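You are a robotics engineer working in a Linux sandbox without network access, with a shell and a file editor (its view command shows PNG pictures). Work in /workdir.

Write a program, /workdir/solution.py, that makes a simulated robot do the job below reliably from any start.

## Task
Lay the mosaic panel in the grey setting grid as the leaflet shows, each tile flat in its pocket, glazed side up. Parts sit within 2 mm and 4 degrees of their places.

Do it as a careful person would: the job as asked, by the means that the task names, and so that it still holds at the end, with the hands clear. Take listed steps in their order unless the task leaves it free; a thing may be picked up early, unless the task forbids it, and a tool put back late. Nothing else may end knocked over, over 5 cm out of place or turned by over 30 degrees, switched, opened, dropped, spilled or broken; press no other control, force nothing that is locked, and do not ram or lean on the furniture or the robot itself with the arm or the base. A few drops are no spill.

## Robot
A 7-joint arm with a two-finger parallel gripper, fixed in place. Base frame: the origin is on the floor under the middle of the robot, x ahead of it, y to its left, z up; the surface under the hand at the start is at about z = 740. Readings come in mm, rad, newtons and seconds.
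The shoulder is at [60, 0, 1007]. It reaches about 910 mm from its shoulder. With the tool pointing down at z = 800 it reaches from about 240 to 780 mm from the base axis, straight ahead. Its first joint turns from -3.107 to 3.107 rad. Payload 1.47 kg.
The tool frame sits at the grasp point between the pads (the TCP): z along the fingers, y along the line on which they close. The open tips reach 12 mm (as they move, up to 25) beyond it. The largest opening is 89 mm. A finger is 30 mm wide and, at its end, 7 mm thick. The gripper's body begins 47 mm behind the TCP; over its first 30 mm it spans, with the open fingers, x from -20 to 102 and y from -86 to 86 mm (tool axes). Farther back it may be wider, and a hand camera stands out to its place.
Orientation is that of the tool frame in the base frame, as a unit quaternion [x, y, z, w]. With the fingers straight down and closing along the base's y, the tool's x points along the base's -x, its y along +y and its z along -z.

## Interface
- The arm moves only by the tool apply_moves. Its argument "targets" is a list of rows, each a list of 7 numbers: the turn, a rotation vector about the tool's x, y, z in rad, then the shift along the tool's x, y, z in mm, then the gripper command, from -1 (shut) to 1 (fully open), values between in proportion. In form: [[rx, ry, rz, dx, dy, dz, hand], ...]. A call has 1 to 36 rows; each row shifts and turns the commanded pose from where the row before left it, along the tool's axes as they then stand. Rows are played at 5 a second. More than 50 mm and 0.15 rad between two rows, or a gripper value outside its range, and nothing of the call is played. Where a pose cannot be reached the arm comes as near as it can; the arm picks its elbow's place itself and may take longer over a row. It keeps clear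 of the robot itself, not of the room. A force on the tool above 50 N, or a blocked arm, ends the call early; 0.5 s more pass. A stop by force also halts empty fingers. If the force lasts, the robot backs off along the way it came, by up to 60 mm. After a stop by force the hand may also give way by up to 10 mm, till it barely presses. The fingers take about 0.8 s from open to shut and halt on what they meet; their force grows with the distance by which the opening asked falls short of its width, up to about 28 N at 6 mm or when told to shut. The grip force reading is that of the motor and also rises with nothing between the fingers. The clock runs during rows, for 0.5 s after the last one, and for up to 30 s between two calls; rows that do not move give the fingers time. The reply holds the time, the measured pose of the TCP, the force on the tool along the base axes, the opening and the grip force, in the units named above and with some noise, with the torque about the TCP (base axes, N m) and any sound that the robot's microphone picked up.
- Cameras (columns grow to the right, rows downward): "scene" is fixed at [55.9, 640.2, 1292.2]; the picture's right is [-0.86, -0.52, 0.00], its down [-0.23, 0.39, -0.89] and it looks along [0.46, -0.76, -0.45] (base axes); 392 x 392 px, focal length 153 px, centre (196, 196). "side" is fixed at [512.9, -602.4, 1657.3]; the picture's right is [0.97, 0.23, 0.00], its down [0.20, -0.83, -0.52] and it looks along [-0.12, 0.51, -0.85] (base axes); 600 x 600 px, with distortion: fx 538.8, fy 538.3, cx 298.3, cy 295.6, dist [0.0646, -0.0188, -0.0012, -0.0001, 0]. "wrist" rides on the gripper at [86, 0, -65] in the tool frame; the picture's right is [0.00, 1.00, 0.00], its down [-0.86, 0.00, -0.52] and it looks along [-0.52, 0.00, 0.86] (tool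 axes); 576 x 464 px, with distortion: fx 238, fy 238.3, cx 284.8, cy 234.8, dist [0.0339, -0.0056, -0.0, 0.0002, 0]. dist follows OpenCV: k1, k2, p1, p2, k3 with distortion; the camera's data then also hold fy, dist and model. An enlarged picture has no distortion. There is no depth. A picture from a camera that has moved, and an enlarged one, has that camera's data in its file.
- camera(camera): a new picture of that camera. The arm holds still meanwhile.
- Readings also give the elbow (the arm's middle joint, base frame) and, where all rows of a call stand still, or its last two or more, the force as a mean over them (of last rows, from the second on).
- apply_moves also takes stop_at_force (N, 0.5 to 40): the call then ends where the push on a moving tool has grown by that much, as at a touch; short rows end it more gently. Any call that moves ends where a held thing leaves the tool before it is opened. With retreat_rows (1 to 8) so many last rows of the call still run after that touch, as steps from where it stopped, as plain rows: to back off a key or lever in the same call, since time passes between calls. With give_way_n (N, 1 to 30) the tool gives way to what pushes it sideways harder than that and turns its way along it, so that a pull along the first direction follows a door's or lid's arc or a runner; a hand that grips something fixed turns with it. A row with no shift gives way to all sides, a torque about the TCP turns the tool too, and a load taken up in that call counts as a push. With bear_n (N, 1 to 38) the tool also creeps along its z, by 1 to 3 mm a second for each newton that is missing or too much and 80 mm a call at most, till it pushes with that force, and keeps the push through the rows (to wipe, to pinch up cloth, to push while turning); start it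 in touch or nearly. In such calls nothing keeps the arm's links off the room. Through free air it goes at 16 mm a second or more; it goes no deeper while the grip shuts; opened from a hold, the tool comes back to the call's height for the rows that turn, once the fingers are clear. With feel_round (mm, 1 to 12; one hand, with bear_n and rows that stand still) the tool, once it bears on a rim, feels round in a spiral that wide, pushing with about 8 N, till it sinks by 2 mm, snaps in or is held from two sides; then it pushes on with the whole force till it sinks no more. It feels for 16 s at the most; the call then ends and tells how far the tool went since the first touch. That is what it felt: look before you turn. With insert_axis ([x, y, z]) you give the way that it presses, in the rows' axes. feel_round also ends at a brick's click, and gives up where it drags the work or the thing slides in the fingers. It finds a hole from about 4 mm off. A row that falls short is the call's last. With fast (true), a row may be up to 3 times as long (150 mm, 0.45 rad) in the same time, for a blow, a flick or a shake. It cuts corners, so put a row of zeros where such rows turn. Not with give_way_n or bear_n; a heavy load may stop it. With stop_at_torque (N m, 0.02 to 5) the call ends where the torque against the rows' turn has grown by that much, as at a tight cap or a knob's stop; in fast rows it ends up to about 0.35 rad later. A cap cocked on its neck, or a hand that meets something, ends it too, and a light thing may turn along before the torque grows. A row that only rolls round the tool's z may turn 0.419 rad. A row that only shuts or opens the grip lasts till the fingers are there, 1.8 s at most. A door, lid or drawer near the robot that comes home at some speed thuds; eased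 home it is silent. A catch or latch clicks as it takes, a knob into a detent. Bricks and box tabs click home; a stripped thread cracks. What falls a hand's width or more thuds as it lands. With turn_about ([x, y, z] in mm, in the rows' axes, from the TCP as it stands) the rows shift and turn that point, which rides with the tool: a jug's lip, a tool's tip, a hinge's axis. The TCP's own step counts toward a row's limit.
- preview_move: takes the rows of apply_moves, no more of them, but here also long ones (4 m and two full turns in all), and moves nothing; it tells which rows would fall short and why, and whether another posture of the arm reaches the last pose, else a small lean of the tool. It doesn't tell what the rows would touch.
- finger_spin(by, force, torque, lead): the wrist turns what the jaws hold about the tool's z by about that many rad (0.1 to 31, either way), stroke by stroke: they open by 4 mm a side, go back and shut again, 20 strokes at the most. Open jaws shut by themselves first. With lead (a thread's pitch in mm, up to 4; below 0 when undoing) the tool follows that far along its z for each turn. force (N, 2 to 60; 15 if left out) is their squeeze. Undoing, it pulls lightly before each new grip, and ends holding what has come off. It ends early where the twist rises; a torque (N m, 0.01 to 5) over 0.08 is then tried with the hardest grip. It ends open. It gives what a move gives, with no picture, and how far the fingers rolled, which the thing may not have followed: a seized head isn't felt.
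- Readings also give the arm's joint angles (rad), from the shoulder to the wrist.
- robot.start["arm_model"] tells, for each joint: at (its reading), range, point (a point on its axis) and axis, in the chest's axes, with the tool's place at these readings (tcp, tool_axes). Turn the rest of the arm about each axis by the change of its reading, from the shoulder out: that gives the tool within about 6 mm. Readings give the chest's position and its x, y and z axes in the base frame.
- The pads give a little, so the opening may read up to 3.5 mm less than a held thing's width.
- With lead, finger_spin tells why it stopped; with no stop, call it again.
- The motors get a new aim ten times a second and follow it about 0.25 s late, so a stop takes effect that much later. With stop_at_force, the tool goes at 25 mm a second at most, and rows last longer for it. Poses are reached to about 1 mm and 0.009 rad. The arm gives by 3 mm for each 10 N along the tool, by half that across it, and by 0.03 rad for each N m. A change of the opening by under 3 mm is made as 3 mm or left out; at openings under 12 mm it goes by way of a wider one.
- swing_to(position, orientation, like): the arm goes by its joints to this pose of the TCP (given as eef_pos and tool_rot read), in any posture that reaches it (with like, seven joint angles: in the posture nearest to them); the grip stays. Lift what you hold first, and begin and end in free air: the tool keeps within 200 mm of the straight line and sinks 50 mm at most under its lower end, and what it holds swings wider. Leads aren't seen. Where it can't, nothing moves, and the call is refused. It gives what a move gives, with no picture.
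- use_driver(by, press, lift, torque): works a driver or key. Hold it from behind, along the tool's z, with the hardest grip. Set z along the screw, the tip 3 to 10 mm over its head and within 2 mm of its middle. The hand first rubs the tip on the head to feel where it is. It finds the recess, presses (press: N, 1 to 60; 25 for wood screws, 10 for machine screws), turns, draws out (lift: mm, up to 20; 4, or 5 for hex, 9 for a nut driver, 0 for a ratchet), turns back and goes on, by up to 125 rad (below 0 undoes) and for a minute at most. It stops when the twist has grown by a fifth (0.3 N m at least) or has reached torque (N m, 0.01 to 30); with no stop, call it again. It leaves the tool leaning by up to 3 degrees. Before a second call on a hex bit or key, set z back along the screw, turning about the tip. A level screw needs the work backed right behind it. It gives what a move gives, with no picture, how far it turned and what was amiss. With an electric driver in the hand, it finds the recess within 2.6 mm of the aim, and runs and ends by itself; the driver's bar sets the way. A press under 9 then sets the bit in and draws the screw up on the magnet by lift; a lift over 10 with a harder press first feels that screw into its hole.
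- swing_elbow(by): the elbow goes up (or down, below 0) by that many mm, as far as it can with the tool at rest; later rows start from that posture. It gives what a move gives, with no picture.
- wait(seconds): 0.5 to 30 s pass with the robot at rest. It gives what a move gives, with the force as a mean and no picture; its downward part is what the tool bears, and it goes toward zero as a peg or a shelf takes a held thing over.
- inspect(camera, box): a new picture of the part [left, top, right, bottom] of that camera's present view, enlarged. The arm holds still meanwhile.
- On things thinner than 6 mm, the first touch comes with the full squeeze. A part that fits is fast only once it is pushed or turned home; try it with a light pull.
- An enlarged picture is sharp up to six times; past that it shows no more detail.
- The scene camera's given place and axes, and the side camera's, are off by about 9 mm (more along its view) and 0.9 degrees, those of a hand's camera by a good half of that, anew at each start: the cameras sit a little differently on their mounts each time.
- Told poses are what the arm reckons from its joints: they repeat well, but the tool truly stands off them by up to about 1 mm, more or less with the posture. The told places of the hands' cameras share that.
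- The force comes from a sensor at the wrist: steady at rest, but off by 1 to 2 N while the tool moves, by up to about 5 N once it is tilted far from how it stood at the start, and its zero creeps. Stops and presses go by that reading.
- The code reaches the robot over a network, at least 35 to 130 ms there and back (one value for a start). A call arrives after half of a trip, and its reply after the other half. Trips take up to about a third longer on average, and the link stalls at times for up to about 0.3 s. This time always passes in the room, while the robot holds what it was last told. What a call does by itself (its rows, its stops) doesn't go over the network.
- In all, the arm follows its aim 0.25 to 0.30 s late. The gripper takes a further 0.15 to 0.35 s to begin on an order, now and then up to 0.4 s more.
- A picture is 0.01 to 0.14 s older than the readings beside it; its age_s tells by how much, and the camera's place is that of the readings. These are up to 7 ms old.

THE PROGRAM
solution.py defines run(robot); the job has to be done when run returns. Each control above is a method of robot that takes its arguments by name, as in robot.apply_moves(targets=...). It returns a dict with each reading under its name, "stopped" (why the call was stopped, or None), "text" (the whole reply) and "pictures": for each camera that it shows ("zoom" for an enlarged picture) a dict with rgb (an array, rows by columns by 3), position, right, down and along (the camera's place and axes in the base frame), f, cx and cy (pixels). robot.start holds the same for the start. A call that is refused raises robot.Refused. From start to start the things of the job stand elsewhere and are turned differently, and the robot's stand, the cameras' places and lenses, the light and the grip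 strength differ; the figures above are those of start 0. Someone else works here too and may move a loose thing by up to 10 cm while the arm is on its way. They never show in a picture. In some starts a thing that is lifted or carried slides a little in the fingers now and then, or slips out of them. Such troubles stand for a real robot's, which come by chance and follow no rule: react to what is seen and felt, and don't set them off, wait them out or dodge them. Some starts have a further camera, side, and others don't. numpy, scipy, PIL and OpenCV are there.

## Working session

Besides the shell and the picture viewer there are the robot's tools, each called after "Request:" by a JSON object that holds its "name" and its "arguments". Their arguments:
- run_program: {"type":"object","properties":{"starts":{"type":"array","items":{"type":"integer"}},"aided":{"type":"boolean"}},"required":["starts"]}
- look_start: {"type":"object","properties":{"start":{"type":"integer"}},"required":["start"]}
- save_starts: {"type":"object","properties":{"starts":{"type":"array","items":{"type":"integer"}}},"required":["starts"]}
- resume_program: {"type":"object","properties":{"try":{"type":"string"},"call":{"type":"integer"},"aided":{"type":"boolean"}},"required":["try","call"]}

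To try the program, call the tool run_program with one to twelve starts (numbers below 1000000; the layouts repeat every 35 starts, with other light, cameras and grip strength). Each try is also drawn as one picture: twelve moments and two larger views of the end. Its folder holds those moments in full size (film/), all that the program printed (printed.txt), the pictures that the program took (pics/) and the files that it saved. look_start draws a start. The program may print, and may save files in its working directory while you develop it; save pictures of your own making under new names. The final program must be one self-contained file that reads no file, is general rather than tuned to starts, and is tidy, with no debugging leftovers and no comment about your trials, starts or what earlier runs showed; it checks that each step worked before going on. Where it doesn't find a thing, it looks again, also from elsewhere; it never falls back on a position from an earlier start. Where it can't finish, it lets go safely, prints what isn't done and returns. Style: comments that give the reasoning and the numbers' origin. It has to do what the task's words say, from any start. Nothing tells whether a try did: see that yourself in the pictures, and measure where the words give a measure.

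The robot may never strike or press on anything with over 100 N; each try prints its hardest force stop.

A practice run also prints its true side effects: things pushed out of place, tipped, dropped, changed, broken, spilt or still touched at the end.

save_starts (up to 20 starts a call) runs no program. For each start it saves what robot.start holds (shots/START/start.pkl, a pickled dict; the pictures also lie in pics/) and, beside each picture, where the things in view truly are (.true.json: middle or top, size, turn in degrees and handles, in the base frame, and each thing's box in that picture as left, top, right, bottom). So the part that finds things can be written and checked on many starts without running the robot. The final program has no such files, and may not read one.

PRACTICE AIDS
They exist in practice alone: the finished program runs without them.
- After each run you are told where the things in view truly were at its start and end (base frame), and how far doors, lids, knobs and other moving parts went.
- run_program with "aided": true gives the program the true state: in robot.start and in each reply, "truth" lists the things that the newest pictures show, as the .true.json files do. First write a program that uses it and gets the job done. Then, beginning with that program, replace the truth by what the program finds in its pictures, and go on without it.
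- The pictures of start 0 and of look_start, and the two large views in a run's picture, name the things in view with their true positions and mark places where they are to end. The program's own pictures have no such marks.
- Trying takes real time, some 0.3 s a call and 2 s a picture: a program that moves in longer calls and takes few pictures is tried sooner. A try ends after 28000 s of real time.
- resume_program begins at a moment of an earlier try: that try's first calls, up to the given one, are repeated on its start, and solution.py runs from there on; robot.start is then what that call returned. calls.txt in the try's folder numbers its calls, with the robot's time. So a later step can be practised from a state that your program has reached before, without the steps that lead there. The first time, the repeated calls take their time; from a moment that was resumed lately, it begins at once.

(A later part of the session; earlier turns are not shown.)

```bash
cd /workdir; cat dev/p2_see.py
```

```text
# ------------------------------------------------------------------ pictures

class View:
    """A wrist picture, its camera corrected by the mount's error (shift, turn)."""

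    def __init__(self, picture, mount, fingers=()):
        # Logarithms make shading additive: red/green, blue/green and brightness.
        log = np.log(np.asarray(picture["rgb"], np.float32) + 8)
        self.colour = np.stack([log[..., 0] - log[..., 1], log[..., 2] - log[..., 1], log[..., 1]], -1)
        self.K = np.array([[picture["f"], 0, picture["cx"]],
                           [0, picture.get("fy", picture["f"]), picture["cy"]], [0, 0, 1.0]])
        self.dist = np.array(picture.get("dist", np.zeros(5)), float)
        axes = np.array([picture["right"], picture["down"], picture["along"]], float).T
        self.told = np.array(picture["position"], float), Rotation.from_matrix(axes).as_matrix()
        self.fingers = list(fingers)
        self.set_mount(mount)

    def set_mount(self, mount):
        p, R = self.told
        self.p, self.R = p + R @ mount[:3], R @ rot(mount[3:])

    def project(self, points):
        q = (points - self.p) @ self.R
        x, y = (q[..., i] / np.maximum(q[..., 2], 1e-3) for i in (0, 1))
        r2 = np.minimum(x * x + y * y, 4.0)     # the lens model folds back far outside the picture
        k1, k2, p1, p2, k3 = self.dist
        gain = 1 + r2 * (k1 + r2 * (k2 + r2 * k3))
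        u = x * gain + 2 * p1 * x * y + p2 * (r2 + 2 * x * x)
        v = y * gain + p1 * (r2 + 2 * y * y) + 2 * p2 * x * y
        return np.stack([self.K[0, 0] * u + self.K[0, 2], self.K[1, 1] * v + self.K[1, 2]], -1)

    def on_plane(self, pixels, z):
        flat = cv2.undistortPoints(np.array(pixels, float).reshape(-1, 1, 2), self.K, self.dist)
        rays = np.c_[flat.reshape(-1, 2), np.ones(len(flat))] @ self.R.T
        return self.p + rays * ((z - self.p[2]) / np.minimum(rays[:, 2], -1e-3))[:, None]

    def sees(self, points, blocks=()):
        uv = self.project(points)
        height, width = self.colour.shape[:2]
        seen = (uv > 2).all(-1) & (uv[..., 0] < width - 3) & (uv[..., 1] < height - 3)
        for block in (*self.fingers, *blocks):
            seen &= ~block.hides(self.p, points)
        return seen

    def sample(self, pixels, image=None):
        image = self.colour if image is None else image
        # remap wants a picture-shaped list, each side under 32768.
        flat = np.clip(pixels, -1e4, 1e4).reshape(-1, 2)
        padded = np.zeros((-(-len(flat) // 512) * 512, 2), np.float32)
        padded[:len(flat)] = flat
        out = cv2.remap(image, padded.reshape(-1, 512, 2), None, cv2.INTER_LINEAR,
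                        borderMode=cv2.BORDER_REPLICATE)
        return out.reshape(len(padded), -1)[:len(flat)].reshape(*pixels.shape[:-1], *image.shape[2:])

    def cover(self, mask, corners):
        """Clears the outline of a convex body from a mask."""
        between = np.linspace(0, 1, 5)[:, None, None, None]     # the lens bends straight edges
        points = (corners[:, None] * between + corners[None] * (1 - between)).reshape(-1, 3)
        points = points[(points - self.p) @ self.R[:, 2] > 10]
        if len(points) > 2:
            cv2.fillConvexPoly(mask, cv2.convexHull(self.project(points).round().astype(np.int32)), 0)


def plan_points(middle, yaw, xs, ys):
    x, y = np.meshgrid(xs, ys)
    return np.stack([x, y, np.zeros_like(x)], -1) @ rot_z(yaw).T + middle


def peak(values, i):
    """Where between samples the top at index i lies, by a parabola."""
    bend = values[i - 1] - 2 * values[i] + values[i + 1]
    return i + (0.5 * (values[i - 1] - values[i + 1]) / bend if bend < 0 else 0.0)


# ------------------------------------------------------------------ finding the grid

def find_plate(view):
    """The plate to within some mm, and its colour, which serves as the neutral grey."""
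    step = 2.5
    axis = np.arange(-700, 700, step)
    points = plan_points(at_height(view.p, TOP_Z), 0.0, axis, axis)
    seen = view.sees(points)
    colour = cv2.GaussianBlur(view.sample(view.project(points)), (0, 0), 1.0)
    red, blue, light = np.moveaxis(colour, -1, 0)
    wood = seen & (red > 0.08) & (red < 0.36) & (blue > -0.62) & (blue < -0.2) & (light > 4.3)
    if wood.sum() < 1000:
        return None
    # Against the wood the plate is 0.19 less red, 0.33 bluer and about as bright.
    off = np.abs(colour - np.median(colour[wood], 0) - (-0.19, 0.35, 0.05))
    for brightness_range in (0.25, 0.4):
        mask = (seen & (off < (0.12, 0.14, brightness_range)).all(-1)).astype(np.uint8)
        mask = cv2.morphologyEx(mask, cv2.MORPH_CLOSE, np.ones((3, 3), np.uint8))
        # Opening by 55 mm takes off tiles that touch it.
        mask = cv2.morphologyEx(mask, cv2.MORPH_OPEN, cv2.getStructuringElement(cv2.MORPH_ELLIPSE, (23, 23)))
        for contour in cv2.findContours(mask, cv2.RETR_EXTERNAL, cv2.CHAIN_APPROX_SIMPLE)[0]:
            (x, y), (long, short), degrees = cv2.minAreaRect(contour)
            if long < short:
                long, short, degrees = short, long, degrees + 90
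            misfit = np.abs(np.array([long, short]) * step - 2 * np.array(PLATE_HALF[:2])).max()
            if misfit < 25 and cv2.contourArea(contour) > 0.85 * long * short:
                middle = points[0, 0] + (x * step, y * step, 0)
                right = azimuth(middle) - math.pi / 2
                grid = grid_at(*middle, right + wrap(math.radians(degrees) - right, math.pi))
                return grid, np.median(colour[seen & (grid.distance(points) < -15)], 0)
    return None


def locate_ribs(view, grid):
    """The grid shifted to where its whole pattern fits the view: a single rib looks like the next."""
    reach, pitch = 30, int(PITCH)       # cameras and plate are out by up to 20 together
    pattern = np.zeros((ROWS * pitch + 1, COLUMNS * pitch + 1), np.float32)
    for column, row, columns, rows in (pocket.cells for pocket in POCKETS):
        cv2.rectangle(pattern, (column * pitch, row * pitch), ((column + columns) * pitch, (row + rows) * pitch), 1)
    ys, xs = (np.arange(size + 2 * reach) - size // 2 - reach for size in pattern.shape)
    light, scale = view.colour[..., 2], view.K[0, 0] / (view.p[2] - grid.p[2])
    ridge = np.clip(cv2.GaussianBlur(light, (0, 0), 0.3 * scale) - cv2.GaussianBlur(light, (0, 0), scale), 0, 0.08)
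    ridge = cv2.GaussianBlur(ridge, (0, 0), 0.7 * scale)
    fits = []
    for lift in range(-reach, reach + 1, 2):
        points = plan_points(grid.p + UP * (RIB_HEIGHT + lift), grid.yaw, xs * 1.0, -ys)
        plan = (view.sample(view.project(points), ridge) - 2 * ridge.mean()) * view.sees(points)
        _, score, _, (x, y) = cv2.minMaxLoc(cv2.matchTemplate(plan, pattern, cv2.TM_CCORR))
        fits.append((score, (x - reach, reach - y, lift)))
    return grid_at(*grid.world(max(fits)[1]), grid.yaw)


def rib_marks(view, grid, span, blocks=()):
    """Rows (piece, u, v, weight): the bright line along each rib's top, sought within span."""
    step, pad = 0.1, 30
    offsets = np.arange(-span - pad * step, span + (pad + 0.5) * step, step)
    middles, normals = grid.world(RIB_MIDDLES), RIB_NORMALS @ grid.R.T
    lines = middles[:, None] + np.cross(normals, UP)[:, None] * np.linspace(-9, 9, 13)[:, None]
    seen = view.sees(lines + 0.8 * normals[:, None], blocks) & view.sees(lines - 0.8 * normals[:, None], blocks)
    marks = []
    for i in np.flatnonzero(seen.sum(1) >= 6):
        points = lines[i, seen[i]][:, None] + offsets[:, None] * normals[i]
        profile = np.median(view.sample(view.project(points))[..., 2], 0)
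        scale = np.linalg.norm(view.project(middles[i] + normals[i]) - view.project(middles[i]))
        blur = max(0.6 / scale, 0.12) / step
        fine = gaussian_filter1d(profile, blur)
        ridge = fine - gaussian_filter1d(profile, 3 * blur) + 0.3 * (fine - np.median(profile))
        k = pad + int(np.argmax(ridge[pad:-pad]))
        if ridge[k] > 0.04 and pad < k < len(offsets) - pad - 1:
            pixel = view.project(middles[i] + normals[i] * (offsets[0] + peak(ridge, k) * step))
            marks.append((i, *pixel, 1 / math.hypot(0.08, 0.35 / scale)))   # 0.08 mm and 0.35 px
    return np.array(marks).reshape(-1, 4)


def rib_errors(view, marks, grid):
    """How far each mark lies off its rib, in units of its expected error."""
    if not len(marks):
        return np.zeros(0)
    i = marks[:, 0].astype(int)
    found = grid.local(view.on_plane(marks[:, 1:3], grid.p[2] + RIB_HEIGHT))
    return ((found - RIB_MIDDLES[i]) * RIB_NORMALS[i]).sum(1) * marks[:, 3]


def soften(errors):
    """Errors whose squares add up to Cauchy's loss, so that stray marks count for little."""
    return np.sign(errors) * np.sqrt(np.log1p(errors ** 2))


def calibrate(views, grid):
    """The camera's mount error and the grid's place that together explain all the views.

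    The grid's height stays as given.  Each view may shift by itself as well, since
    the told poses are off by up to 1 mm, differently in each posture.
    """
    def unpack(x):
        for view, shift in zip(views, x[9:].reshape(-1, 3)):
            view.set_mount(x[:6])
            view.p = view.p + shift
        return grid_at(x[6], x[7], grid.p[2], x[8])

    def residuals(x, marks, slack):
        found = unpack(x)
        errors = np.concatenate([rib_errors(v, m, found) for v, m in zip(views, marks)])
        return np.r_[soften(errors / slack), x[:3] / 8, x[3:6] / 0.015, x[9:] / 0.15]

    x = np.r_[np.zeros(6), grid.p[:2], grid.yaw, np.zeros(3 * len(views))]
    scale = np.r_[1, 1, 1, 0.005, 0.005, 0.005, 1, 1, 0.005, np.ones(3 * len(views))]
    marks = [rib_marks(view, locate_ribs(view, grid), 4) for view in views]
    for slack, span in ((50, 4), (4, 2.5), (2, 1.5), (1, 1.5)):
        x = least_squares(residuals, x, x_scale=scale, args=(marks, slack), max_nfev=40).x
        found = unpack(x)
        marks = [rib_marks(view, found, span) for view in views]
    errors = [np.abs(rib_errors(v, m, found)) for v, m in zip(views, marks)]
    if min(len(e) for e in errors) < 8 or max(np.median(e) for e in errors) > 1.5:
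        return None
    return x[:6], found


def refit_grid(view, grid, blocks):
    """The grid as this very view has it, which takes out the posture's error."""
    marks = rib_marks(view, grid, 1.6, blocks)

    def moved(x):
        # Turned about the camera's foot, so that the prior on the shift holds where we look.
        pivot = at_height(view.p, grid.p[2])
        return grid_at(*(pivot + rot_z(x[3]) @ (grid.p - pivot) + x[:3]), grid.yaw + x[3])

    spread = np.array([0.5, 0.5, 0.3, 0.002])
    x = np.zeros(4)
    for slack in (4, 1.5):
        x = least_squares(lambda x: np.r_[soften(rib_errors(view, marks, moved(x)) / slack), x / spread],
                          x, x_scale=spread).x
    return moved(x)


def find_board(views, grid, neutral):
    """The leaflet, by the white margin along its lower edge beyond the grid."""
    step = 3.0
    xs, ys = np.arange(-520, 520, step), np.arange(90, 480, step)
    across, band, cap = int(BOARD_WIDTH / step), 4, 8
    best = (0.5, None)
    for turn in np.radians(np.arange(-30, 30.1, 1.5)):
        points = plan_points(at_height(grid.p, TABLE_Z + 3), grid.yaw + turn, xs, ys)
        votes, count = 0.0, 1e-3
        for view in views:
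            red, blue, light = np.moveaxis(view.sample(view.project(points)) - neutral, -1, 0)
            seen = view.sees(points)
            votes = votes + (seen & (red < 0.11) & (blue > -0.17) & (light > -0.15))
            count = count + seen
        paper = (votes / count).astype(np.float32)
        edge, ends = cv2.blur(paper, (across, band)), cv2.blur(paper, (cap, band))
        reach = (across + cap) // 2
        score = edge - np.roll(edge, band, 0) - 0.2 * (np.roll(ends, reach, 1) + np.roll(ends, -reach, 1))
        row, column = np.unravel_index(np.argmax(score[band:-band]), score[band:-band].shape)
        if score[row + band, column] > best[0]:
            best = (score[row + band, column], Board(points[row + band // 2, column], grid.yaw + turn))
    return best[1]


# ------------------------------------------------------------------ finding tiles

Edges = namedtuple("Edges", "offsets strength worth jacobian scale weight blur line")


def edge_pieces(view, tile, sunk):
    """The tile's edges as the view shows them, in 10 mm pieces of 5 points in the tile's frame.

    Each comes with its outward direction, its weight, its blur and the plain width
    behind it (both in pixels), and the number of its line.  A sunk tile stands
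    in a pocket, whose ribs hide its lower edges.
    """
    eye, unit = tile.local(view.p), np.eye(3)
    pixels_per_mm = view.K[0, 0] / np.linalg.norm(eye)
    for number, (axis, sign) in enumerate(itertools.product((0, 1), (-1, 1))):
        along, side = unit[1 - axis], sign * unit[axis]
        upper, lower = ((side + face) * (tile.half - EDGE_RADIUS) for face in (UP, -UP))
        ray = (eye - upper) * (1 - along)
        ray /= np.linalg.norm(ray)
        outward = np.cross(along, ray) * np.sign(np.cross(along, UP) @ side)
        crease = upper + (side + UP) * EDGE_RADIUS / math.sqrt(2)
        flank = (ray @ side) * tile.height * pixels_per_mm      # width of the side face
        top = 9 * pixels_per_mm * ray[2]
        # The gleam on a crease wanders by 0.7 mm with the light, and a side face
        # under 4 pixels wide shows as a single edge somewhere within it.
        if flank <= 0:
            lines = [(upper + outward * EDGE_RADIUS, 1.0, 0.0, top)]
        elif sunk:
            lines = [(crease, 1.0, 0.7 * pixels_per_mm, top)]
        elif flank < 4:
            lines = [((upper + lower) / 2 + outward * EDGE_RADIUS, 1.0, flank / 2, top)]
        else:
            lines = [(crease, 0.6, 0.7 * pixels_per_mm, top),
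                     (lower + outward * EDGE_RADIUS, 1.0, 0.0, 0.6 * flank)]
        length = tile.half[1 - axis] - 2.5
        count = max(2, round(length / 5))
        for (n, (point, *rest)), k in itertools.product(enumerate(lines), range(count)):
            stations = ((k + np.linspace(0.1, 0.9, 5)) / count * 2 - 1) * length
            yield point + stations[:, None] * along, outward, *rest, 2 * number + n


def tile_edges(view, tile, span, blocks, sunk):
    """What the picture holds across each visible piece of the tile's edges, within span (mm)."""
    pieces = [np.array(column) for column in zip(*edge_pieces(view, tile, sunk))]
    keep = view.sees(tile.world(pieces[0]), blocks).all(1)
    if not keep.any():
        return None
    local, outward, weight, blur, plain, line = (column[keep] for column in pieces)
    pixels, middle, unit = view.project(tile.world(local)), local[:, 2], np.eye(3)
    tangent = pixels[:, -1] - pixels[:, 0]
    normal = tangent[:, ::-1] * (1, -1) / np.linalg.norm(tangent, axis=1)[:, None]

    def drift(motion):
        return ((view.project(tile.world(middle + 1e-3 * motion)) - pixels[:, 2]) * normal).sum(1) / 1e-3

    normal *= np.sign(drift(outward))[:, None]
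    jacobian = np.stack([drift(e) for e in unit] + [drift(np.cross(e, middle)) for e in unit], -1)
    scale = np.linalg.norm(jacobian[:, :3], axis=1)
    steps = int(2 * (span * scale.max() + 6))
    offsets = np.arange(-steps - int(2 * plain.max()), steps + 1) * 0.5
    profile = view.sample(pixels[:, :, None] + offsets[:, None] * normal[:, None, None]).mean(1)
    # Hue counts for more than brightness, which shadows and ribs change too.  Taking off
    # the coarse slope leaves sharp steps only, not shadows and glare; the factor gives their height.
    fine, coarse = (np.linalg.norm(gaussian_filter1d(profile * (1.5, 1.5, 1.0), sigma, axis=1, order=1), axis=-1)
                    for sigma in (2.0, 8.0))
    strength = 6.7 * np.maximum(fine - coarse, 0)
    # A tile's faces are plain, so its edge is the first one from within: an edge with another
    # behind it (past the 1.3 mm of the gleaming bevel) is a rib's or a neighbour's.
    worth = strength / (strength + 0.2)
    for row, near, far in zip(worth, (2 * (1.3 * scale + 2 + blur)).astype(int), (2 * plain).astype(int)):
        if far > near:
            behind = maximum_filter1d(row, far - near, origin=(far - near - 1) // 2)
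            row[near:] -= 0.8 * np.maximum(behind[:-near] - 0.15, 0)
    return Edges(offsets, strength, worth, jacobian, scale, weight, blur, line)


def fit_tile(views, guess, search, spread, blocks=(), sunk=False):
    """Fits the tile's edges to the pictures; gives the tile and the share of its outline found.

    The six freedoms are shifts along and turns about the tile's own axes.  Those
    in search ({freedom: (range, step)}) are first tried all through; spread holds the
    standard deviation to be expected of each.
    """
    spread = np.array(spread, float)

    def shifted(x):
        return guess.placed(guess.world(x[:3]), guess.R @ rot(x[3:]))

    def edges(x, span):
        found = (tile_edges(view, shifted(x), span, blocks, sunk) for view in views)
        return [e for e in found if e is not None]

    ranges = [search.get(k, (0, 1)) for k in range(6)]
    tries = np.array(list(itertools.product(*(np.arange(-r, r + s / 2, s) for r, s in ranges))))
    score = -0.01 * ((tries / spread) ** 2).sum(1)
    coarse = edges(np.zeros(6), sum(r * (1 if k < 3 else guess.half.max()) for k, (r, _) in enumerate(ranges)))
    for e in coarse:
        # Every line counts alike, or a strip's long sides would outvote its ends.
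        weight = e.weight / np.bincount(e.line)[e.line]
        worth = maximum_filter1d(e.worth, 3, axis=1)
        index = np.clip(np.rint((tries @ e.jacobian.T - e.offsets[0]) * 2), 0, len(e.offsets) - 1).astype(int)
        score += worth[np.arange(len(worth)), index] @ weight / weight.sum() / len(coarse)
    x = tries[np.argmax(score)]

    share = 0.0
    for window in (1.2, 0.9, 0.7):
        rows = []
        for e in edges(x, window):
            for strength, worth, jacobian, scale, weight, blur, line in zip(*e[1:]):
                reach = max(window * scale, 1.6) + blur
                tops = np.flatnonzero((strength[1:-1] > strength[:-2]) & (strength[1:-1] >= strength[2:])) + 1
                tops = tops[(np.abs(e.offsets[tops]) <= reach) & (worth[tops] > 0.15)]
                offset, trust = 0.0, 0.0
                if len(tops):
                    k = tops[np.argmax(worth[tops] * np.exp(-0.5 * (e.offsets[tops] / reach) ** 2))]
                    offset, trust = e.offsets[0] + 0.5 * peak(strength, k), min(1.0, worth[k] / 0.4)
                sigma = math.hypot(0.3 * scale, 0.35, blur)     # 0.3 mm of rounded edge, 0.35 px
                rows.append((*(jacobian / sigma), offset / sigma, trust, weight, line))
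        if len(rows) < 4:
            return shifted(x), 0.0
        rows = np.array(rows)
        A, b, trust, weight, line = rows[:, :6], *rows[:, 6:].T
        change = np.zeros(6)
        for _ in range(6):
            w = trust * weight ** 2 / (1 + ((b - A @ change) / 1.5) ** 2)
            change = np.linalg.solve(A.T @ (A * w[:, None]) + np.diag(spread ** -2),
                                     A.T @ (w * b) - x / spread ** 2)
        x = x + change
        # A side counts by the better of its two lines: shadow may swallow the other.
        good = trust * (np.abs(b - A @ change) < 2.5)
        share = float(np.mean([max(good[line == n].mean() for n in set(line) if n // 2 == side)
                               for side in set(line // 2)]))
    return shifted(x), share


def colour_masks(colour):
    """Which colours (counted from the plate's grey) could be each glaze.

    The limits lie between the wood (0.18, -0.32, 0) and the glazes: white (0.04, -0.05, 0.37),
    grey (0.03, 0, -0.48), green (-0.39, -0.24, -0.05), blue (-0.33, 0.32, -0.36), yellow
    (0.28, -0.92, 0.06), and the clay (0.35, -0.23, -0.08).
    """
    red, blue, light = np.moveaxis(colour, -1, 0)
    plain = (np.abs(red) < 0.13) & (blue > -0.19) & (blue < 0.12)
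    return {"yellow": (blue < -0.55) & (red > 0.05),
            "green": (red < -0.13) & (blue < -0.03),
            "blue": (red < -0.1) & (blue > 0.11),
            "white": plain & (light > 0.12),
            "grey": plain & (light < -0.2) & (light > -1.1),
            CLAY: (red > 0.26) & (red + blue > 0.0)}


def is_wood(colour):
    red, blue, light = np.moveaxis(colour, -1, 0)
    return (red > 0.08) & (blue > -0.5) & (blue < -0.19) & (light < 0.35) & (red + blue < 0.0)


def colours_at(view, points, neutral):
    return view.sample(view.project(points))[view.sees(points)] - neutral


def top_spots(tile):
    """45 points spread over the tile's top."""
    xs, ys = np.linspace(-1, 1, 9) * (tile.half[0] - 4), np.linspace(-1, 1, 5) * (tile.half[1] - 4)
    return tile.world(plan_points(UP * THICK / 2, 0.0, xs, ys).reshape(-1, 3))


def read_glaze(view, tile, neutral):
    """The name and brightness of the top's colour where it glares least."""
    colours = colours_at(view, top_spots(tile), neutral)
    if len(colours) < 15:
        return None, math.inf
    colour = np.median(colours[np.argsort(colours[:, 2])[:len(colours) // 2]], 0)
    # Shadow that darkens the wood around darkens the tile too, and would turn white to grey.
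    around = colours_at(view, Box(at_height(tile.p, TABLE_Z), tile.R, tile.half + 18).outline(), neutral)
    if is_wood(around).sum() > 12:
        colour[2] -= min(np.median(around[is_wood(around), 2]), 0.0)
    names = [name for name, fits in colour_masks(colour).items() if fits and tile.size in SIZES[name]]
    return (names[0], float(colour[2])) if names else (None, math.inf)


def looks_bare(view, tile, neutral):
    """Whether the view shows the table's wood where the tile was."""
    colours = colours_at(view, top_spots(tile), neutral)
    return len(colours) > 30 and is_wood(colours).mean() > 0.7


def blob_tiles(view, mask):
    """The tiles that each patch of a mask could be."""
    mask = cv2.morphologyEx(mask.astype(np.uint8), cv2.MORPH_OPEN, np.ones((4, 4), np.uint8))
    for contour in cv2.findContours(mask, cv2.RETR_EXTERNAL, cv2.CHAIN_APPROX_NONE)[0]:
        outline = view.on_plane(contour, TOP_Z)[:, :2].astype(np.float32)
        middle, (long, short), degrees = cv2.minAreaRect(outline)
        if long < short:
            long, short, degrees = short, long, degrees + 90
        # A side face adds up to 12 to a patch, so 23 and 49 wide may both fit.
        for size in sorted(SIZES[CLAY]):
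            if (-14 < long - size[0] < 24 and -9 < short - size[1] < 22
                    and cv2.contourArea(outline) > 0.55 * long * short):
                yield Tile(None, size, at_height(middle, TABLE_Z + THICK / 2), rot_z(math.radians(degrees)))


def find_tiles(view, grid, board, neutral, known):
    """The tiles lying flat on the table, sought at patches of colour and where they are known."""
    colour = cv2.GaussianBlur(view.colour, (0, 0), 0.8) - neutral
    table = (colour[..., 2] > -1.1).astype(np.uint8)
    view.cover(table, Box(grid.p - UP * THICK / 2, grid.R, grid.half + (1, 1, 0)).corners())
    view.cover(table, Box(grid.p + UP * THICK / 2, grid.R, grid.half - (13, 13, 0)).corners())
    view.cover(table, board.corners())
    # A glaring tile has no one colour, but still isn't wood.
    not_wood = (colour[..., 0] < 0.08) | (colour[..., 1] < -0.5) | (colour[..., 2] > 0.35)
    guesses = [tile.placed(at_height(tile.p, TABLE_Z + THICK / 2), rot_z(tile.yaw)) for tile in known]
    for mask in (*colour_masks(colour).values(), not_wood):
        guesses += blob_tiles(view, mask & (table > 0))
    # Beyond 56 degrees from straight down a top is too foreshortened to trust.
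    fits = [fit_tile([view], guess, {0: (8, 1), 1: (8, 1), 5: (0.21, 0.03)}, (6, 6, 0.3, 0.002, 0.002, 0.15))
            for guess in guesses
            if gap(guess.p, view.p) < 1.5 * (view.p[2] - TOP_Z) and view.sees(guess.p)]
    # Larger tiles go first, as glare can make part of one look like a smaller one.
    found = []
    for tile, share in sorted(fits, key=lambda fit: -fit[1] * sum(fit[0].size)):
        if (share > 0.82 and view.sees(tile.outline() + UP * THICK / 2).mean() > 0.85
                and all(tile.clearance(other) > -4 for other in (grid, *found))):
            tile.colour, tile.shade = read_glaze(view, tile, neutral)
            found.append(tile)
    return found


def stray_guesses(view, shape, known, board, neutral):
    """Up to six places within 130 mm of a tile's where a top like its own shows, each with a score."""
    # Its colour counts for it, unless a known thing explains that; any other counts against.
    fitting = colour_masks(cv2.GaussianBlur(view.colour, (0, 0), 0.8) - neutral)[shape.colour]
    unexplained = np.ones(fitting.shape, np.uint8)
    view.cover(unexplained, board.corners())
    for tile in known:
        if tile.colour == shape.colour:
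            view.cover(unexplained, Box(tile.p, tile.R, tile.half + 1).corners())
    evidence = np.where(fitting, unexplained, -0.5).astype(np.float32)
    step, axis, spots = 1.5, np.arange(-130, 130, 1.5), []
    for yaw in np.arange(0, math.pi, math.pi / 36):
        points = plan_points(at_height(shape.p, TOP_Z + shape.height), yaw, axis, axis)
        plan = view.sample(view.project(points), evidence) * view.sees(points)
        score = cv2.blur(plan, [int(side / step) for side in shape.size], borderType=cv2.BORDER_CONSTANT)
        tops = (score == maximum_filter(score, 15)) & (score > 0.2)
        spots += [(value, point - UP * shape.height / 2, yaw) for value, point in zip(score[tops], points[tops])]
    guesses = []
    for value, point, yaw in sorted(spots, key=lambda spot: -spot[0]):
        if len(guesses) < 6 and all(gap(point, guess.p) > 10 for _, guess in guesses):
            guesses.append((value, shape.placed(point, rot_z(yaw))))
    return guesses


def find_stray(views, kind, place, known, board, neutral):
    """A tile of this kind that lies or stands anyhow near a place, and is none of the known ones."""
    colour, (length, width) = kind
    attitudes = {(colour, (length, width), THICK), (CLAY, (length, width), THICK),
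                 (colour, (length, THICK), width), (colour, (width, THICK), length)}
    best = (0.0, None)
    for view, (top, size, height) in itertools.product(views[:1], sorted(attitudes)):
        shape = Tile(top, size, place, np.eye(3), height)
        for value, guess in stray_guesses(view, shape, known, board, neutral):
            # It may rest on the table or on laid tiles; flat, it may slope and be partly hidden.
            tilt, least = (0.15, 0.55) if height == THICK else (0.02, 0.85)
            tile, share = fit_tile(views, guess, {0: (8, 1), 1: (8, 1), 2: (12, 2), 5: (0.12, 0.03)},
                                   (4, 4, 8, tilt, tilt, 0.1))
            # Shadows pass for grey, but have no sharp outline; an edge would fit within any top.
            score = value * share * size[0] * size[1]
            if share > least and score > best[0]:
                best = (score, tile)
    return best[1]
```

```bash
cd /workdir; cat dev/p3_arm.py; cat dev/p9_dev.py
```

```text
# ------------------------------------------------------------------ moving the arm

def plan_error(points, wanted):
    return float(np.linalg.norm((points - wanted)[:, :2], axis=1).max())


class Arm:
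    """Moves the tool through poses and keeps the newest readings."""

    def __init__(self, robot):
        self.robot, self.mount = robot, np.zeros(6)
        self.height_error = 0.0         # by which the told height is too great
        self.note(robot.start)
        self.opening = self.width       # as last asked for

    def note(self, reply, goal=None):
        self.p = np.array(reply["eef_pos"], float) - self.height_error * UP
        self.R = Rotation.from_quat(reply["tool_rot"]).as_matrix()
        self.pose = Pose.of(self.p, self.R)
        self.elbow, self.force = np.array(reply["elbow"], float), np.linalg.norm(reply["ft_force"])
        self.width, self.stopped = reply["width"], reply.get("stopped")
        self.arrived = goal is not None and not self.stopped and np.linalg.norm(self.p - goal.p) < 4
        # Rows count from the commanded pose, round which the true one scatters by about
        # 0.6 mm: trusting a reading by half follows drift without chasing the scatter.
        self.aim = self.p, self.R
        if self.arrived:
            turn = Rotation.from_matrix(self.R @ goal.axes.T).as_rotvec()
            self.aim = goal.p + (self.p - goal.p) / 2, rot(turn / 2) @ goal.axes

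    def grip(self):
        return float(np.clip(2 * self.opening / FULL_OPENING - 1, -1, 1))

    def rows(self, poses):
        p, R = self.aim
        rows = []
        for pose in poses:
            turn = Rotation.from_matrix(R.T @ pose.axes).as_rotvec()
            rows.append([*map(float, turn), *map(float, R.T @ (pose.p - p)), self.grip()])
            p, R = pose.p, pose.axes
        return rows

    def go(self, *way, stride=40.0, **options):
        """Straight lines through the poses; tells whether the last was reached."""
        poses = Pose.of(*self.aim).through(way, stride)
        for first in range(0, len(poses), 36):
            part = poses[first:first + 36]
            self.note(self.robot.apply_moves(targets=self.rows(part), **options), part[-1])
            if not self.arrived:
                break
        return self.arrived

    def can_go(self, *way):
        poses = Pose.of(*self.aim).through(way, 40.0)
        poses = poses[::-math.ceil(len(poses) / 36)][::-1]      # a preview takes longer rows
        return not self.robot.preview_move(targets=self.rows(poses)).get("would fall short")

    def raise_elbow(self):
        """Undoes the elbow's sideways drift, which would use up the last joint's range."""
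        wrist = self.p - WRIST_BACK * self.R[:, 2]
        if abs((self.elbow - SHOULDER) @ heading(azimuth(wrist) + math.pi / 2)) > 70:
            try:
                self.note(self.robot.swing_elbow(by=300), Pose.of(*self.aim))
            except self.robot.Refused:
                pass

    def swing(self, pose):
        """By the joints, into the elbow-up posture that has the last joint mid-range."""
        try:
            reply = self.robot.swing_to(
                position=[float(v) for v in pose.p],
                orientation=[float(v) for v in Rotation.from_matrix(pose.axes).as_quat()],
                like=[azimuth(pose.p), -0.2, 0.0, 1.7, 0.0, 1.3, -pose.roll])
        except self.robot.Refused:
            return False
        self.note(reply, pose)
        return self.arrived

    def settle(self, pose, points):
        """Lands on a pose again and again, till these points of the tool are within 0.5 mm.

        The motors ignore corrections under a millimetre, so each landing starts with a hop.
        """
        for attempt in range(8):
            if not self.arrived or self.force > BUMP_FORCE:
                break
            error = plan_error(points @ self.R.T + self.p, points @ pose.axes.T + pose.p)
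            if max(error, 0.7 * abs(self.p[2] - pose.p[2])) < 0.5 + 0.06 * attempt:
                return True
            hop = pose.at(pose.p[2] + 3)
            self.go(hop, hop, pose)
        return False

    def open_to(self, opening):
        self.opening = opening
        self.note(self.robot.apply_moves(targets=[[0.0] * 6 + [self.grip()]]), Pose.of(*self.aim))

    def touch(self, pose):
        """Lowers the shut fingers onto a top expected at a pose; gives how much higher it is, or None."""
        self.opening = 0.0
        z = pose.p[2]
        if self.go(pose.at(z + THICK + 3), stride=10.0):
            self.go(pose.at(z - 7), stride=1.2, stop_at_force=TOUCH_FORCE)     # 6 mm/s: a light touch
            if self.stopped:
                return self.p[2] - z
        return None

    def drag(self, pose):
        """After a touch, draws the fingers to a pose, bearing down with 5 N."""
        here, down = Pose.of(*self.aim), [float(v) for v in self.R.T @ -UP]
        # Rows that stand still let the push build up, or the pads would slide over the tile.
        self.go(here, here, here, pose.at(here.p[2]), stride=6.0, bear_n=5, insert_axis=down)

    def fingers(self):
        """The fingers as blocks that thicken toward the hand, for what they hide in a picture."""
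        tip, inner = tip_length(self.width), self.width / 2
        return [Box(self.p + self.R @ (0, side * (inner + thick / 2 + 0.3), tip - start - length / 2), self.R,
                    (FINGER_HALF_WIDTH + 1, thick / 2, length / 2 + 0.5))
                for side in (-1, 1) for start, length, thick in ((0, 13, 9), (13, 35, 18), (48, 40, 40))]

    def look(self, box=None):
        """A wrist picture, or an enlarged part of one."""
        if box is None:
            picture = self.robot.camera(camera="wrist")["pictures"]["wrist"]
        else:
            picture = self.robot.inspect(camera="wrist", box=list(box))["pictures"]["zoom"]
        return View(picture, self.mount, self.fingers())


# ================= development logging (not part of the final program)
import time as _time
_log = open("log.txt", "w")
_state = {"pic": 0, "t": 0.0, "n": 0}
def _f(x):
    if isinstance(x, Pose): return "P(%.1f %.1f %.1f y%.3f l%.3f)" % (*x.p, x.yaw, x.lean)
    if isinstance(x, Tile): return "T(%s %.0fx%.0f %.1f %.1f %.1f y%.3f t%.3f%s)" % (x.colour, *x.size, *x.p, x.yaw, x.tilt, "" if x.height == THICK else " H%.0f" % x.height)
    if isinstance(x, Box): return "B(%.2f %.2f %.2f y%.4f)" % (*x.p, x.yaw)
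    if isinstance(x, Grasp): return "G(%s %.0f/%.0f open %.0f)" % (_f(x.pose), x.along, x.across, x.opening)
    if isinstance(x, Board): return "Board(%.0f %.0f y%.3f)" % (*x.foot[:2], math.atan2(x.R[1, 0], x.R[0, 0]))
    if isinstance(x, View): return "V%d" % x.number
    if isinstance(x, np.ndarray): return "[" + " ".join("%.2f" % v for v in x.ravel()[:9]) + "]"
    if isinstance(x, (list, tuple)): return "(" + ", ".join(_f(v) for v in x) + ")"
    if isinstance(x, float): return "%.2f" % x
    return str(x)
_depth = [0]
def log(*a):
    _log.write("%6.1f #%d " % (_state["t"], _state["n"]) + " " * _depth[0] + " ".join(_f(x) for x in a) + "\n"); _log.flush()
def _trace(cls, name, before=True):
    f = getattr(cls, name)
    def g(self, *a, **k):
        if before: log(">", name, *a)
        _depth[0] += 1
        try: r = f(self, *a, **k)
        finally: _depth[0] -= 1
        log("<", name, *(() if before else a), "=", r); return r
    setattr(cls, name, g)
for _n in ("lay", "pick", "place", "slide", "survey", "drag_clear", "nudge", "recover", "check_panel", "seat", "put_aside", "turn_over"):
    if hasattr(Job, _n): _trace(Job, _n)
for _n in ("plan_slide", "shows_laid"):
    if hasattr(Job, _n): _trace(Job, _n, False)
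_trace(Arm, "touch", False)
_note = Arm.note
def _note2(self, reply, goal=None):
    _note(self, reply, goal); _state["t"] = reply["t"]
    log(". at", self.pose, "err", (self.p - goal.p) if goal else "", "w", self.width, "F", np.array(reply["ft_force"]), "elb %.0f" % reply["elbow"][2],
        "q7 %.2f" % reply["joint angles"][6], "" if self.arrived else "NOT-ARRIVED", "STOP " + str(self.stopped) if self.stopped else "")
Arm.note = _note2
_travel = Job.travel
def _travel2(self, goal, *a, **k):
    r = _travel(self, goal, *a, **k)
    if not r: log("TRAVEL-FAILED", goal)
    return r
Job.travel = _travel2
_can = Arm.can_go
def _can2(self, *way):
    r = _can(self, *way)
    if not r: log("CANNOT", way)
    return r
Arm.can_go = _can2
_vi = View.__init__
def _vi2(self, picture, *a):
    _vi(self, picture, *a); _state["pic"] += 1; self.number = _state["pic"]; self.rgb = np.asarray(picture["rgb"]); log("picture", self)
View.__init__ = _vi2
def _draw(im, v, t, col=(255, 0, 0), edges=((1, 3), (3, 7), (7, 5), (5, 1))):
    c = np.clip(v.project(t.corners()), -3000, 3000)
    for i, j in edges: cv2.line(im, tuple((c[i] * 16).astype(int)), tuple((c[j] * 16).astype(int)), col, 1, cv2.LINE_AA, 4)
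def _save(v, im, tag):
    cv2.putText(im, "V%d %s" % (v.number, tag), (4, 16), 0, 0.5, (255, 0, 255), 1)
    cv2.imwrite("ov_%03d_%s.jpg" % (v.number, tag), im[:, :, ::-1])
_inside = [False]
_ft = find_tiles
def find_tiles(view, *a):
    _inside[0] = True; r = _ft(view, *a); _inside[0] = False
    im = view.rgb.copy()
    for t in r:
        _draw(im, view, t); cv2.putText(im, str(t.colour)[:5], tuple(view.project(t.p).astype(int)), 0, 0.4, (255, 0, 255))
    _save(view, im, "find"); log("tiles", view, len(r), [t for t in r if gap(t.p, view.p) < 130]); return r
_fit = fit_tile
def fit_tile(views, guess, *a, **k):
    t, share = _fit(views, guess, *a, **k)
    if not _inside[0]:
        log("fit", views, t, "share", share, "d", guess.local(t.p), "r", Rotation.from_matrix(guess.R.T @ t.R).as_rotvec() * 100)
        for v in views:
            im = getattr(v, "im", v.rgb.copy()); v.im = im; _draw(im, v, t); _save(v, im, "fit")
    return t, share
_fs = find_stray
def find_stray(views, *a):
    _inside[0] = True; r = _fs(views, *a); _inside[0] = False; log("STRAY", views, r)
    for view in views:
        im = view.rgb.copy()
        if r: _draw(im, view, r)
        _save(view, im, "stray")
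    return r
_rg = refit_grid
def refit_grid(view, grid, blocks):
    g = _rg(view, grid, blocks); here = at_height(view.p, grid.p[2])
    log("refit", len(rib_marks(view, grid, 1.6, blocks)), g.world(grid.local(here)) - here, "yaw %.1f" % (1e3 * (g.yaw - grid.yaw))); return g
_cal = calibrate
def calibrate(views, grid):
    r = _cal(views, grid); log("calibrate", r and (r[0] * [1, 1, 1, 1e3, 1e3, 1e3], r[1])); return r
_fb = find_board
def find_board(*a):
    r = _fb(*a); log("board", r); return r
_sv = Job.survey
def _sv2(self, *a, **k):
    _sv(self, *a, **k); log("SURVEYED", len(self.loose), "lacking", dict(self.lacking()), self.loose)
Job.survey = _sv2
class _Counting:
    def __init__(self, robot): self._r = robot
    def __getattr__(self, name):
        f = getattr(self._r, name)
        if name in ("start", "Refused"): return f
        def g(**k):
            _state["n"] += 1
            if _state["t"] > 2500: raise Trouble("dev time limit")
            return f(**k)
        return g
_run = run
def run(robot):
    t0 = _time.time(); _run(_Counting(robot)); log("END real %.0f s" % (_time.time() - t0))
```

```bash
cd /workdir; sed -n 1,330p dev/p4_job.py
```

```text
# ------------------------------------------------------------------ the job

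# A way to take a tile: the pose, the tile's extent along the tool's x and between
# the fingers, and how far these stand open beforehand.
Grasp = namedtuple("Grasp", "pose along across opening")
# A way to turn a tile over: the grasp, the pose that stands it on end, and where the push begins.
Turn = namedtuple("Turn", "grasp stand push")

# Parts of the wrist picture that hold the ribs in view, a held tile, and the whole panel.
RIB_BOX, HELD_BOX, PANEL_BOX = (170, 90, 400, 275), (130, 135, 440, 395), (130, 10, 440, 330)

HIGH_Z = 1060.0     # the whole hand passes over the leaflet's top at 1008
# Where the table is surveyed from, as (right, ahead of the grid, turn, lean).  The first
# three look away from the robot, where the glaze glares least; the rest see past the
# leaflet's ends and from other sides.
LOOKOUTS = ((-260, -110, 0.0, 0.7), (0, -60, 0.0, 0.55), (260, -110, 0.0, 0.7),
            (380, 90, 0.0, 0.6), (330, -60, -1.4, 0.4), (0, -60, -1.4, 0.4),
            (0, -60, 1.4, 0.4), (-330, -60, 1.4, 0.4), (-380, 90, 0.0, 0.6))


class Job:
    def __init__(self, robot):
        self.arm = Arm(robot)
        self.grid = self.board = self.neutral = None
        self.loose = []         # tiles on the table
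        self.laid = {}          # pocket: the tile seated in it
        self.table = []         # points known to lie on the table
        self.missed = Counter()     # kinds of tile that a whole survey didn't turn up

    # -------------------------------------------------------------- getting about

    def room(self, poses, opening):
        """The hand's least distance from the leaflet, or -1 where the arm is too short."""
        if not all(pose.within_arm_length() for pose in poses):
            return -1.0
        if self.board is None:
            return math.inf
        return min(self.board.hand_clearance(pose, opening) for pose in poses)

    def travel(self, goal, opening=None, stride=40.0):
        """Through free air to a pose, if need be by way of the space in front of the leaflet."""
        self.arm.raise_elbow()
        arm, start = self.arm, self.arm.pose
        opening = arm.opening if opening is None else opening
        if opening < arm.opening and self.room([goal], arm.opening) < 20:
            arm.open_to(opening)
        ways = [[goal]]
        if self.board is not None:
            leave, enter = self.board.in_front(start), self.board.in_front(goal)
            ways += [[leave, goal], [enter, goal], [leave, enter, goal],
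                     [leave, leave.drawn_in(), enter.drawn_in(), enter, goal]]
        widest = max(opening, arm.opening)
        wanted = min(15.0, self.room([start, goal], widest) - 2)
        for way in ways:
            if self.room(start.through(way, 15.0), widest) >= max(wanted, 0) and arm.can_go(*way):
                arm.opening = opening
                return arm.go(*way, stride=stride)
        return False

    def approach(self, goal, opening):
        """Travels with an empty hand; where the arm's posture is in the way, again from a fresh one."""
        if self.travel(goal, opening):
            return True
        # A swing may sink by 50 and stray by 200, so it is made well above the leaflet.
        here, there = (Pose(at_height(SHOULDER + 430 * heading(azimuth(pose.p)), HIGH_Z + 70), pose.yaw)
                       for pose in (self.arm.pose, goal))
        return (self.room([goal], opening) > 0 and (self.travel(here) or self.rise(here.p[2]))
                and self.arm.swing(there) and self.travel(goal, opening))

    def rise(self, z=LOOK_Z):
        return self.arm.go(self.arm.pose.at(max(z, self.arm.p[2])))

    def over_grid(self, right, ahead, z, turn=0.0, lean=0.0):
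        """A pose above the grid; with no turn the camera is on the far side."""
        return Pose(at_height(self.grid.world((right, ahead, 0)), z), self.grid.yaw + math.pi / 2 + turn, lean)

    def look_down_on(self, point, turn):
        """Brings the camera 230 above a point, or as near as may be, with the fingers out of its way."""
        yaw = azimuth(point) + turn
        pose = Pose(at_height(point - 63 * heading(yaw), 900.0), yaw).drawn_in()
        if self.room([pose], FULL_OPENING) < 30:
            pose = self.board.in_front(pose)
        beyond = (point - pose.p) @ heading(yaw) - 63
        return self.approach(pose._replace(lean=min(0.3 + math.atan2(beyond, 230), 0.9)), FULL_OPENING)

    # -------------------------------------------------------------- learning the table

    def find_grid(self):
        arm = self.arm
        self.rise(HIGH_Z + 70)
        # The work is somewhere ahead, and on the side where the hand starts.
        bearing = azimuth(arm.p) / 2
        for swing in (0.0, 0.5, -0.5, 1.0, -1.0, 1.6, -1.6):
            if arm.swing(Pose(at_height(SHOULDER + 480 * heading(bearing + swing), HIGH_Z + 70),
                              bearing + swing, 0.35)):
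                found = find_plate(arm.look())
                if found:
                    self.grid, self.neutral = found
                    return
        raise Trouble("the setting grid wasn't found")

    def find_leaflet(self):
        views = []
        for right in (0, -200, 200):
            if self.travel(self.over_grid(right, 0, HIGH_Z, lean=0.4)):
                views.append(self.arm.look())
                self.board = find_board(views, self.grid, self.neutral)
                if self.board:
                    return views
        raise Trouble("the leaflet wasn't found, so the hand can't be kept clear of it")

    def calibrate_camera(self):
        """Turning the hand parts the mount's shift from the grid's place; height shows its tilt."""
        for shift in (0, 26, -26):
            views = []
            for turn, height, ahead in ((0, 100, -20), (1.57, 100, -20), (1.57, 50, -40),
                                        (-1.57, 50, 30), (-1.57, 100, -20)):
                if self.travel(self.over_grid(shift, ahead, TOP_Z + height, turn), FULL_OPENING):
                    views.append(self.arm.look(RIB_BOX))
            found = calibrate(views, self.grid) if len(views) > 3 else None
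            if found:
                self.arm.mount, self.grid = found
                return
        raise Trouble("the grid's ribs weren't made out")

    def calibrate_height(self):
        """Touches the floor of a square pocket: the told height may be over a millimetre out."""
        pocket = next(pocket for pocket in POCKETS if pocket.cells[2:] == (2, 2) and abs(pocket.middle[0]) < 30)
        pose = self.over_grid(*pocket.middle[:2], TOP_Z + tip_length(0.0))
        for attempt in range(3):
            error = self.arm.touch(pose) if self.travel(pose.at(LOOK_Z), 0.0) else None
            self.rise()
            if error is not None and abs(error) < 4:
                self.arm.height_error = error
                return
        raise Trouble("the pockets' floor wasn't felt where it should be")

    def observe(self):
        """Takes a picture and brings the list of loose tiles up to date with it."""
        view = self.arm.look()
        for new in find_tiles(view, self.grid, self.board, self.neutral, self.loose):
            covered = [tile for tile in self.loose if tile.clearance(new) < -4]
            same = [tile for tile in covered if tile.size == new.size and gap(tile.p, new.p) < 12]
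            if same:
                same[0].p, same[0].R = new.p, new.R
                if new.shade < same[0].shade or CLAY in (new.colour, same[0].colour):
                    same[0].colour, same[0].shade = new.colour, new.shade
                new = same[0]
            self.loose = [tile for tile in self.loose if tile not in covered] + [new]
            new.seen_in = view
            if new.colour not in (None, CLAY):      # furniture may be as red as clay
                self.table += list(new.corners()[:, :2])
        self.loose = [tile for tile in self.loose
                      if tile.seen_in is view or not looks_bare(view, tile, self.neutral)]
        return view

    def confirm(self, tile, from_here=True):
        """Whether the tile is still there, seen from here or from higher up; forgets it if not."""
        if from_here and self.observe() is tile.seen_in:
            return True
        for turn in (0.0, 1.0, -1.0):       # the glare differs from side to side
            if tile in self.loose and self.look_down_on(tile.p, turn) and self.observe() is tile.seen_in:
                return True
        self.loose = self.others(tile)
        return False

    def others(self, tile):
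        return [other for other in self.loose if other is not tile]

    def lacking(self):
        """Kinds of tile of which fewer are known than there are pockets left for."""
        wanted = Counter(pocket.kind for pocket in POCKETS if pocket not in self.laid)
        return wanted - Counter(tile.kind for tile in self.loose)

    def survey(self, least=1):
        for number, (right, ahead, turn, lean) in enumerate(LOOKOUTS):
            if number >= least and not self.lacking():
                return
            if self.approach(self.over_grid(right, ahead, HIGH_Z, turn, lean), FULL_OPENING):
                self.observe()
        self.missed = self.lacking()

    def on_table(self, points):
        """The table is convex, so it holds all that lies between the things seen on it."""
        hull = cv2.convexHull(np.array(self.table, np.float32))
        return all(cv2.pointPolygonTest(hull, (float(p[0]), float(p[1])), True) > 3 for p in points)

    # -------------------------------------------------------------- taking a tile

    def plan_grasp(self, tile, others, bite=GRIP_DEPTH, spare=0.0):
        """The best grasp whose tips get so far down the tile's sides, with so much room to spare."""
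        near = [(box, box.top) for box in (*others, *self.laid.values()) if box.distance(tile.p) < 70]
        near.append((self.grid, TOP_Z + RIB_HEIGHT))
        options = []
        for quarter in range(4):
            along, across = tile.size[::-1] if quarter % 2 else tile.size
            yaw = tile.yaw + quarter * math.pi / 2
            # Off the middle, the pads must still span the tile's centre of weight.
            for shift, margin in itertools.product((0, 6, -6, 11, -11), (6.0, 4.0, 2.5)):
                pose = Pose(tile.p + shift * heading(yaw), yaw)
                if (across + 2 * margin < FULL_OPENING and abs(pose.roll) < MAX_ROLL
                        and NEAREST_REACH + 3 * spare < gap(pose.p, SHOULDER) < UPRIGHT_REACH - 3 * spare):
                    cost = 6 - margin + abs(shift) / 4 + abs(pose.roll) + 2 * (across > along)
                    options.append((cost, Grasp(pose, along, across, across + 2 * margin)))
        for _, grasp in sorted(options, key=lambda option: option[0]):
            # What the fingers sweep, and 2 mm more for the errors of the picture and the arm.
            pose, sweep = grasp.pose, (grasp.opening - grasp.across) / 2 + FINGER_THICK
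            aside = heading(pose.yaw + math.pi / 2)
            jaws = [Box(pose.p + side * aside * (grasp.across + sweep) / 2, rot_z(pose.yaw),
                        (FINGER_HALF_WIDTH, sweep / 2, 0)) for side in (-1, 1)]
            floor = max((top for box, top in near if min(jaw.clearance(box) for jaw in jaws) < 2 + spare),
                        default=TABLE_Z)
            lower_side = tile.top - abs(tile.R[:, 2] @ aside) * grasp.across / 2
            if lower_side - floor - 1 >= bite:
                pose = pose.at(max(tile.top - GRIP_DEPTH, floor + 1) + tip_length(grasp.across))
                if self.room([pose, pose.at(LOOK_Z)], grasp.opening) > 10 + 2 * spare:
                    return grasp._replace(pose=pose)
        return None

    def free_places(self, tile):
        """Places to which the tile can be slid in a straight line and then taken, the best first."""
        others, places = self.others(tile), []
        from_plate = min(3.0, self.grid.clearance(tile) - 0.5)
        from_board = min(10.0, self.board.distance(tile.outline()).min() - 0.5)
        for bearing in np.arange(24) * math.pi / 12:
            cost = 0.0
            for distance in range(8, 320, 8):
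                moved = tile.placed(tile.p + distance * heading(bearing))
                if (self.grid.clearance(moved) < from_plate or not self.on_table([moved.p])
                        or self.board.distance(moved.outline()).min() < from_board):
                    break
                # Other tiles would only be pushed along, but might jam against the plate.
                cost += 8 + 100 * sum(other.clearance(moved) < 2 for other in others if gap(other.p, moved.p) < 110)
                if self.plan_grasp(moved, others, spare=tile.spare + 5):
                    places.append((cost, moved.p))
                    break
        return [place for _, place in sorted(places, key=lambda entry: entry[0])]

    def plan_slide(self, tile):
        """First and last pose of the shut fingers that slide the tile to where it can be taken."""
        # Leaning gains reach, and even 0.25 lifts all but one edge of the fingers over the ribs.
        # Leaning from the side and pressing off the middle keep the hand from the leaflet's ends.
        starts = []
        offsets = [{0, half - 11, 11 - half} if half > 20 else {0} for half in tile.half[:2]]
        for x, y, lean, roll in itertools.product(*offsets, (-0.25, 0.25, 0.45, 0.65, 0.85), np.arange(-1.4, 1.5, 0.2)):
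            start = Pose.touching(tile.world((x, y, THICK / 2)), azimuth(tile.p) + roll, lean)
            room = self.room([start, start.at(LOOK_Z)], 0.0)
            if room > 5:
                starts.append((max(30 - room, 0) + 5 * abs(lean - 0.25) + 2 * abs(roll) + math.hypot(x, y) / 5,
                               min(room, 20) - 3, start))
        starts.sort(key=lambda entry: entry[0])
        for place, (_, room, start) in itertools.product(self.free_places(tile), starts[:60]):
            end = start._replace(p=start.p + place - tile.p)
            way = start.through([start, end, end.at(LOOK_Z)], 20.0)
            wrists = [pose.p - WRIST_BACK * pose.axes[:, 2] for pose in (start, end)]
            if min(gap(wrist, SHOULDER) for wrist in wrists) > NEAREST_REACH and self.room(way, 0.0) > room:
                return start, end
        return None

    def slide(self, tile):
        """Slides a tile clear: the rubber pads drag on it harder than the table does."""
        arm = self.arm
        plan = self.plan_slide(tile) if self.confirm(tile, from_here=False) else None
        if plan is None or not self.approach(plan[0].at(LOOK_Z), 0.0):
            return False
        start, end = plan
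        touched = arm.touch(start) is not None
        if touched:
            arm.drag(end)
            tile.p = tile.p + at_height(arm.p - start.p, 0)
        self.rise()
        return touched

    def holds(self, width):
        return width - 3.5 < self.arm.width < width + 1.5       # the pads give by up to 3.5

    def grip(self, tile, grasp, height):
        """From above a grasp: down, shut and up to this height; gives the tile as held, in the tool's frame."""
        arm = self.arm
        arm.opening = grasp.opening
        if arm.go(grasp.pose.at(grasp.pose.p[2] + GRIP_DEPTH + 10), stride=15.0):
            arm.go(grasp.pose, stride=5.0, stop_at_force=BUMP_FORCE)
        # Stopped a little short, the tips stand on whatever is beside the tile.
        if np.linalg.norm(arm.p - grasp.pose.p) < 4:
            arm.open_to(0.0)
            middle = (tile.p - arm.p) @ arm.pose.axes * (1, 0, 1)       # the pads centre it
            if self.holds(grasp.across) and arm.go(arm.pose.at(height), stride=15.0) and self.holds(grasp.across):
                self.loose = self.others(tile)
                return Tile(tile.colour, (grasp.along, grasp.across), middle, HAND_DOWN, tile.height)
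            arm.open_to(grasp.opening)
        self.rise()
        return None

    def pick(self, tile, grasp):
        """Looks at the tile from close by and lifts it, if it is still what it seemed; gives it as held."""
        arm, kind = self.arm, tile.kind
        if not (self.approach(grasp.pose.at(LOOK_Z), grasp.opening) and self.confirm(tile) and tile.kind == kind):
            return None
        grasp = self.plan_grasp(tile, self.others(tile), spare=tile.spare)
        if grasp is None:
            return None
        if gap(grasp.pose.p, arm.p) > 15 or abs(wrap(grasp.pose.yaw - arm.pose.yaw)) > 0.3:
            if not self.approach(grasp.pose.at(LOOK_Z), grasp.opening):
                return None
        return self.grip(tile, grasp, CARRY_Z)

    # -------------------------------------------------------------- laying a tile

    def release_pose(self, held, target):
        """The pose that has the held tile level over its pocket, as low as the fingertips allow."""
        poses = []
        for quarter in range(4):
            if held.size == (target.size[::-1] if quarter % 2 else target.size):
                level = Pose.of(target.p, rot_z(target.yaw + quarter * math.pi / 2) @ held.R.T)
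                pose = level._replace(p=target.p - level.axes @ held.p)
                # The tips stay 0.8 over the laid tiles, the tile 1 over the pocket's floor.
                tips = pose.fingertip(held.size[1])[2]
                poses.append(pose.at(pose.p[2] + max(target.top + 0.8 - tips, 1.0)))
        poses = [pose for pose in poses if abs(pose.roll) < MAX_ROLL]
        return min(poses, key=lambda pose: abs(pose.roll - self.arm.pose.roll)
                   + 10 * (self.room([pose, pose.at(LOOK_Z)], held.size[1] + 5) < 10))

    def check_hold(self, view, held):
        """The held tile in the tool's frame: as it was, unless the view shows that it has slid."""
        arm = self.arm
        guess = held.placed(arm.p + arm.R @ held.p, arm.R @ held.R)
        tile, share = fit_tile([view], guess, {}, (0.5, 0.3, 0.2, 0.003, 0.003, 0.003))
        if share < 0.85:
```

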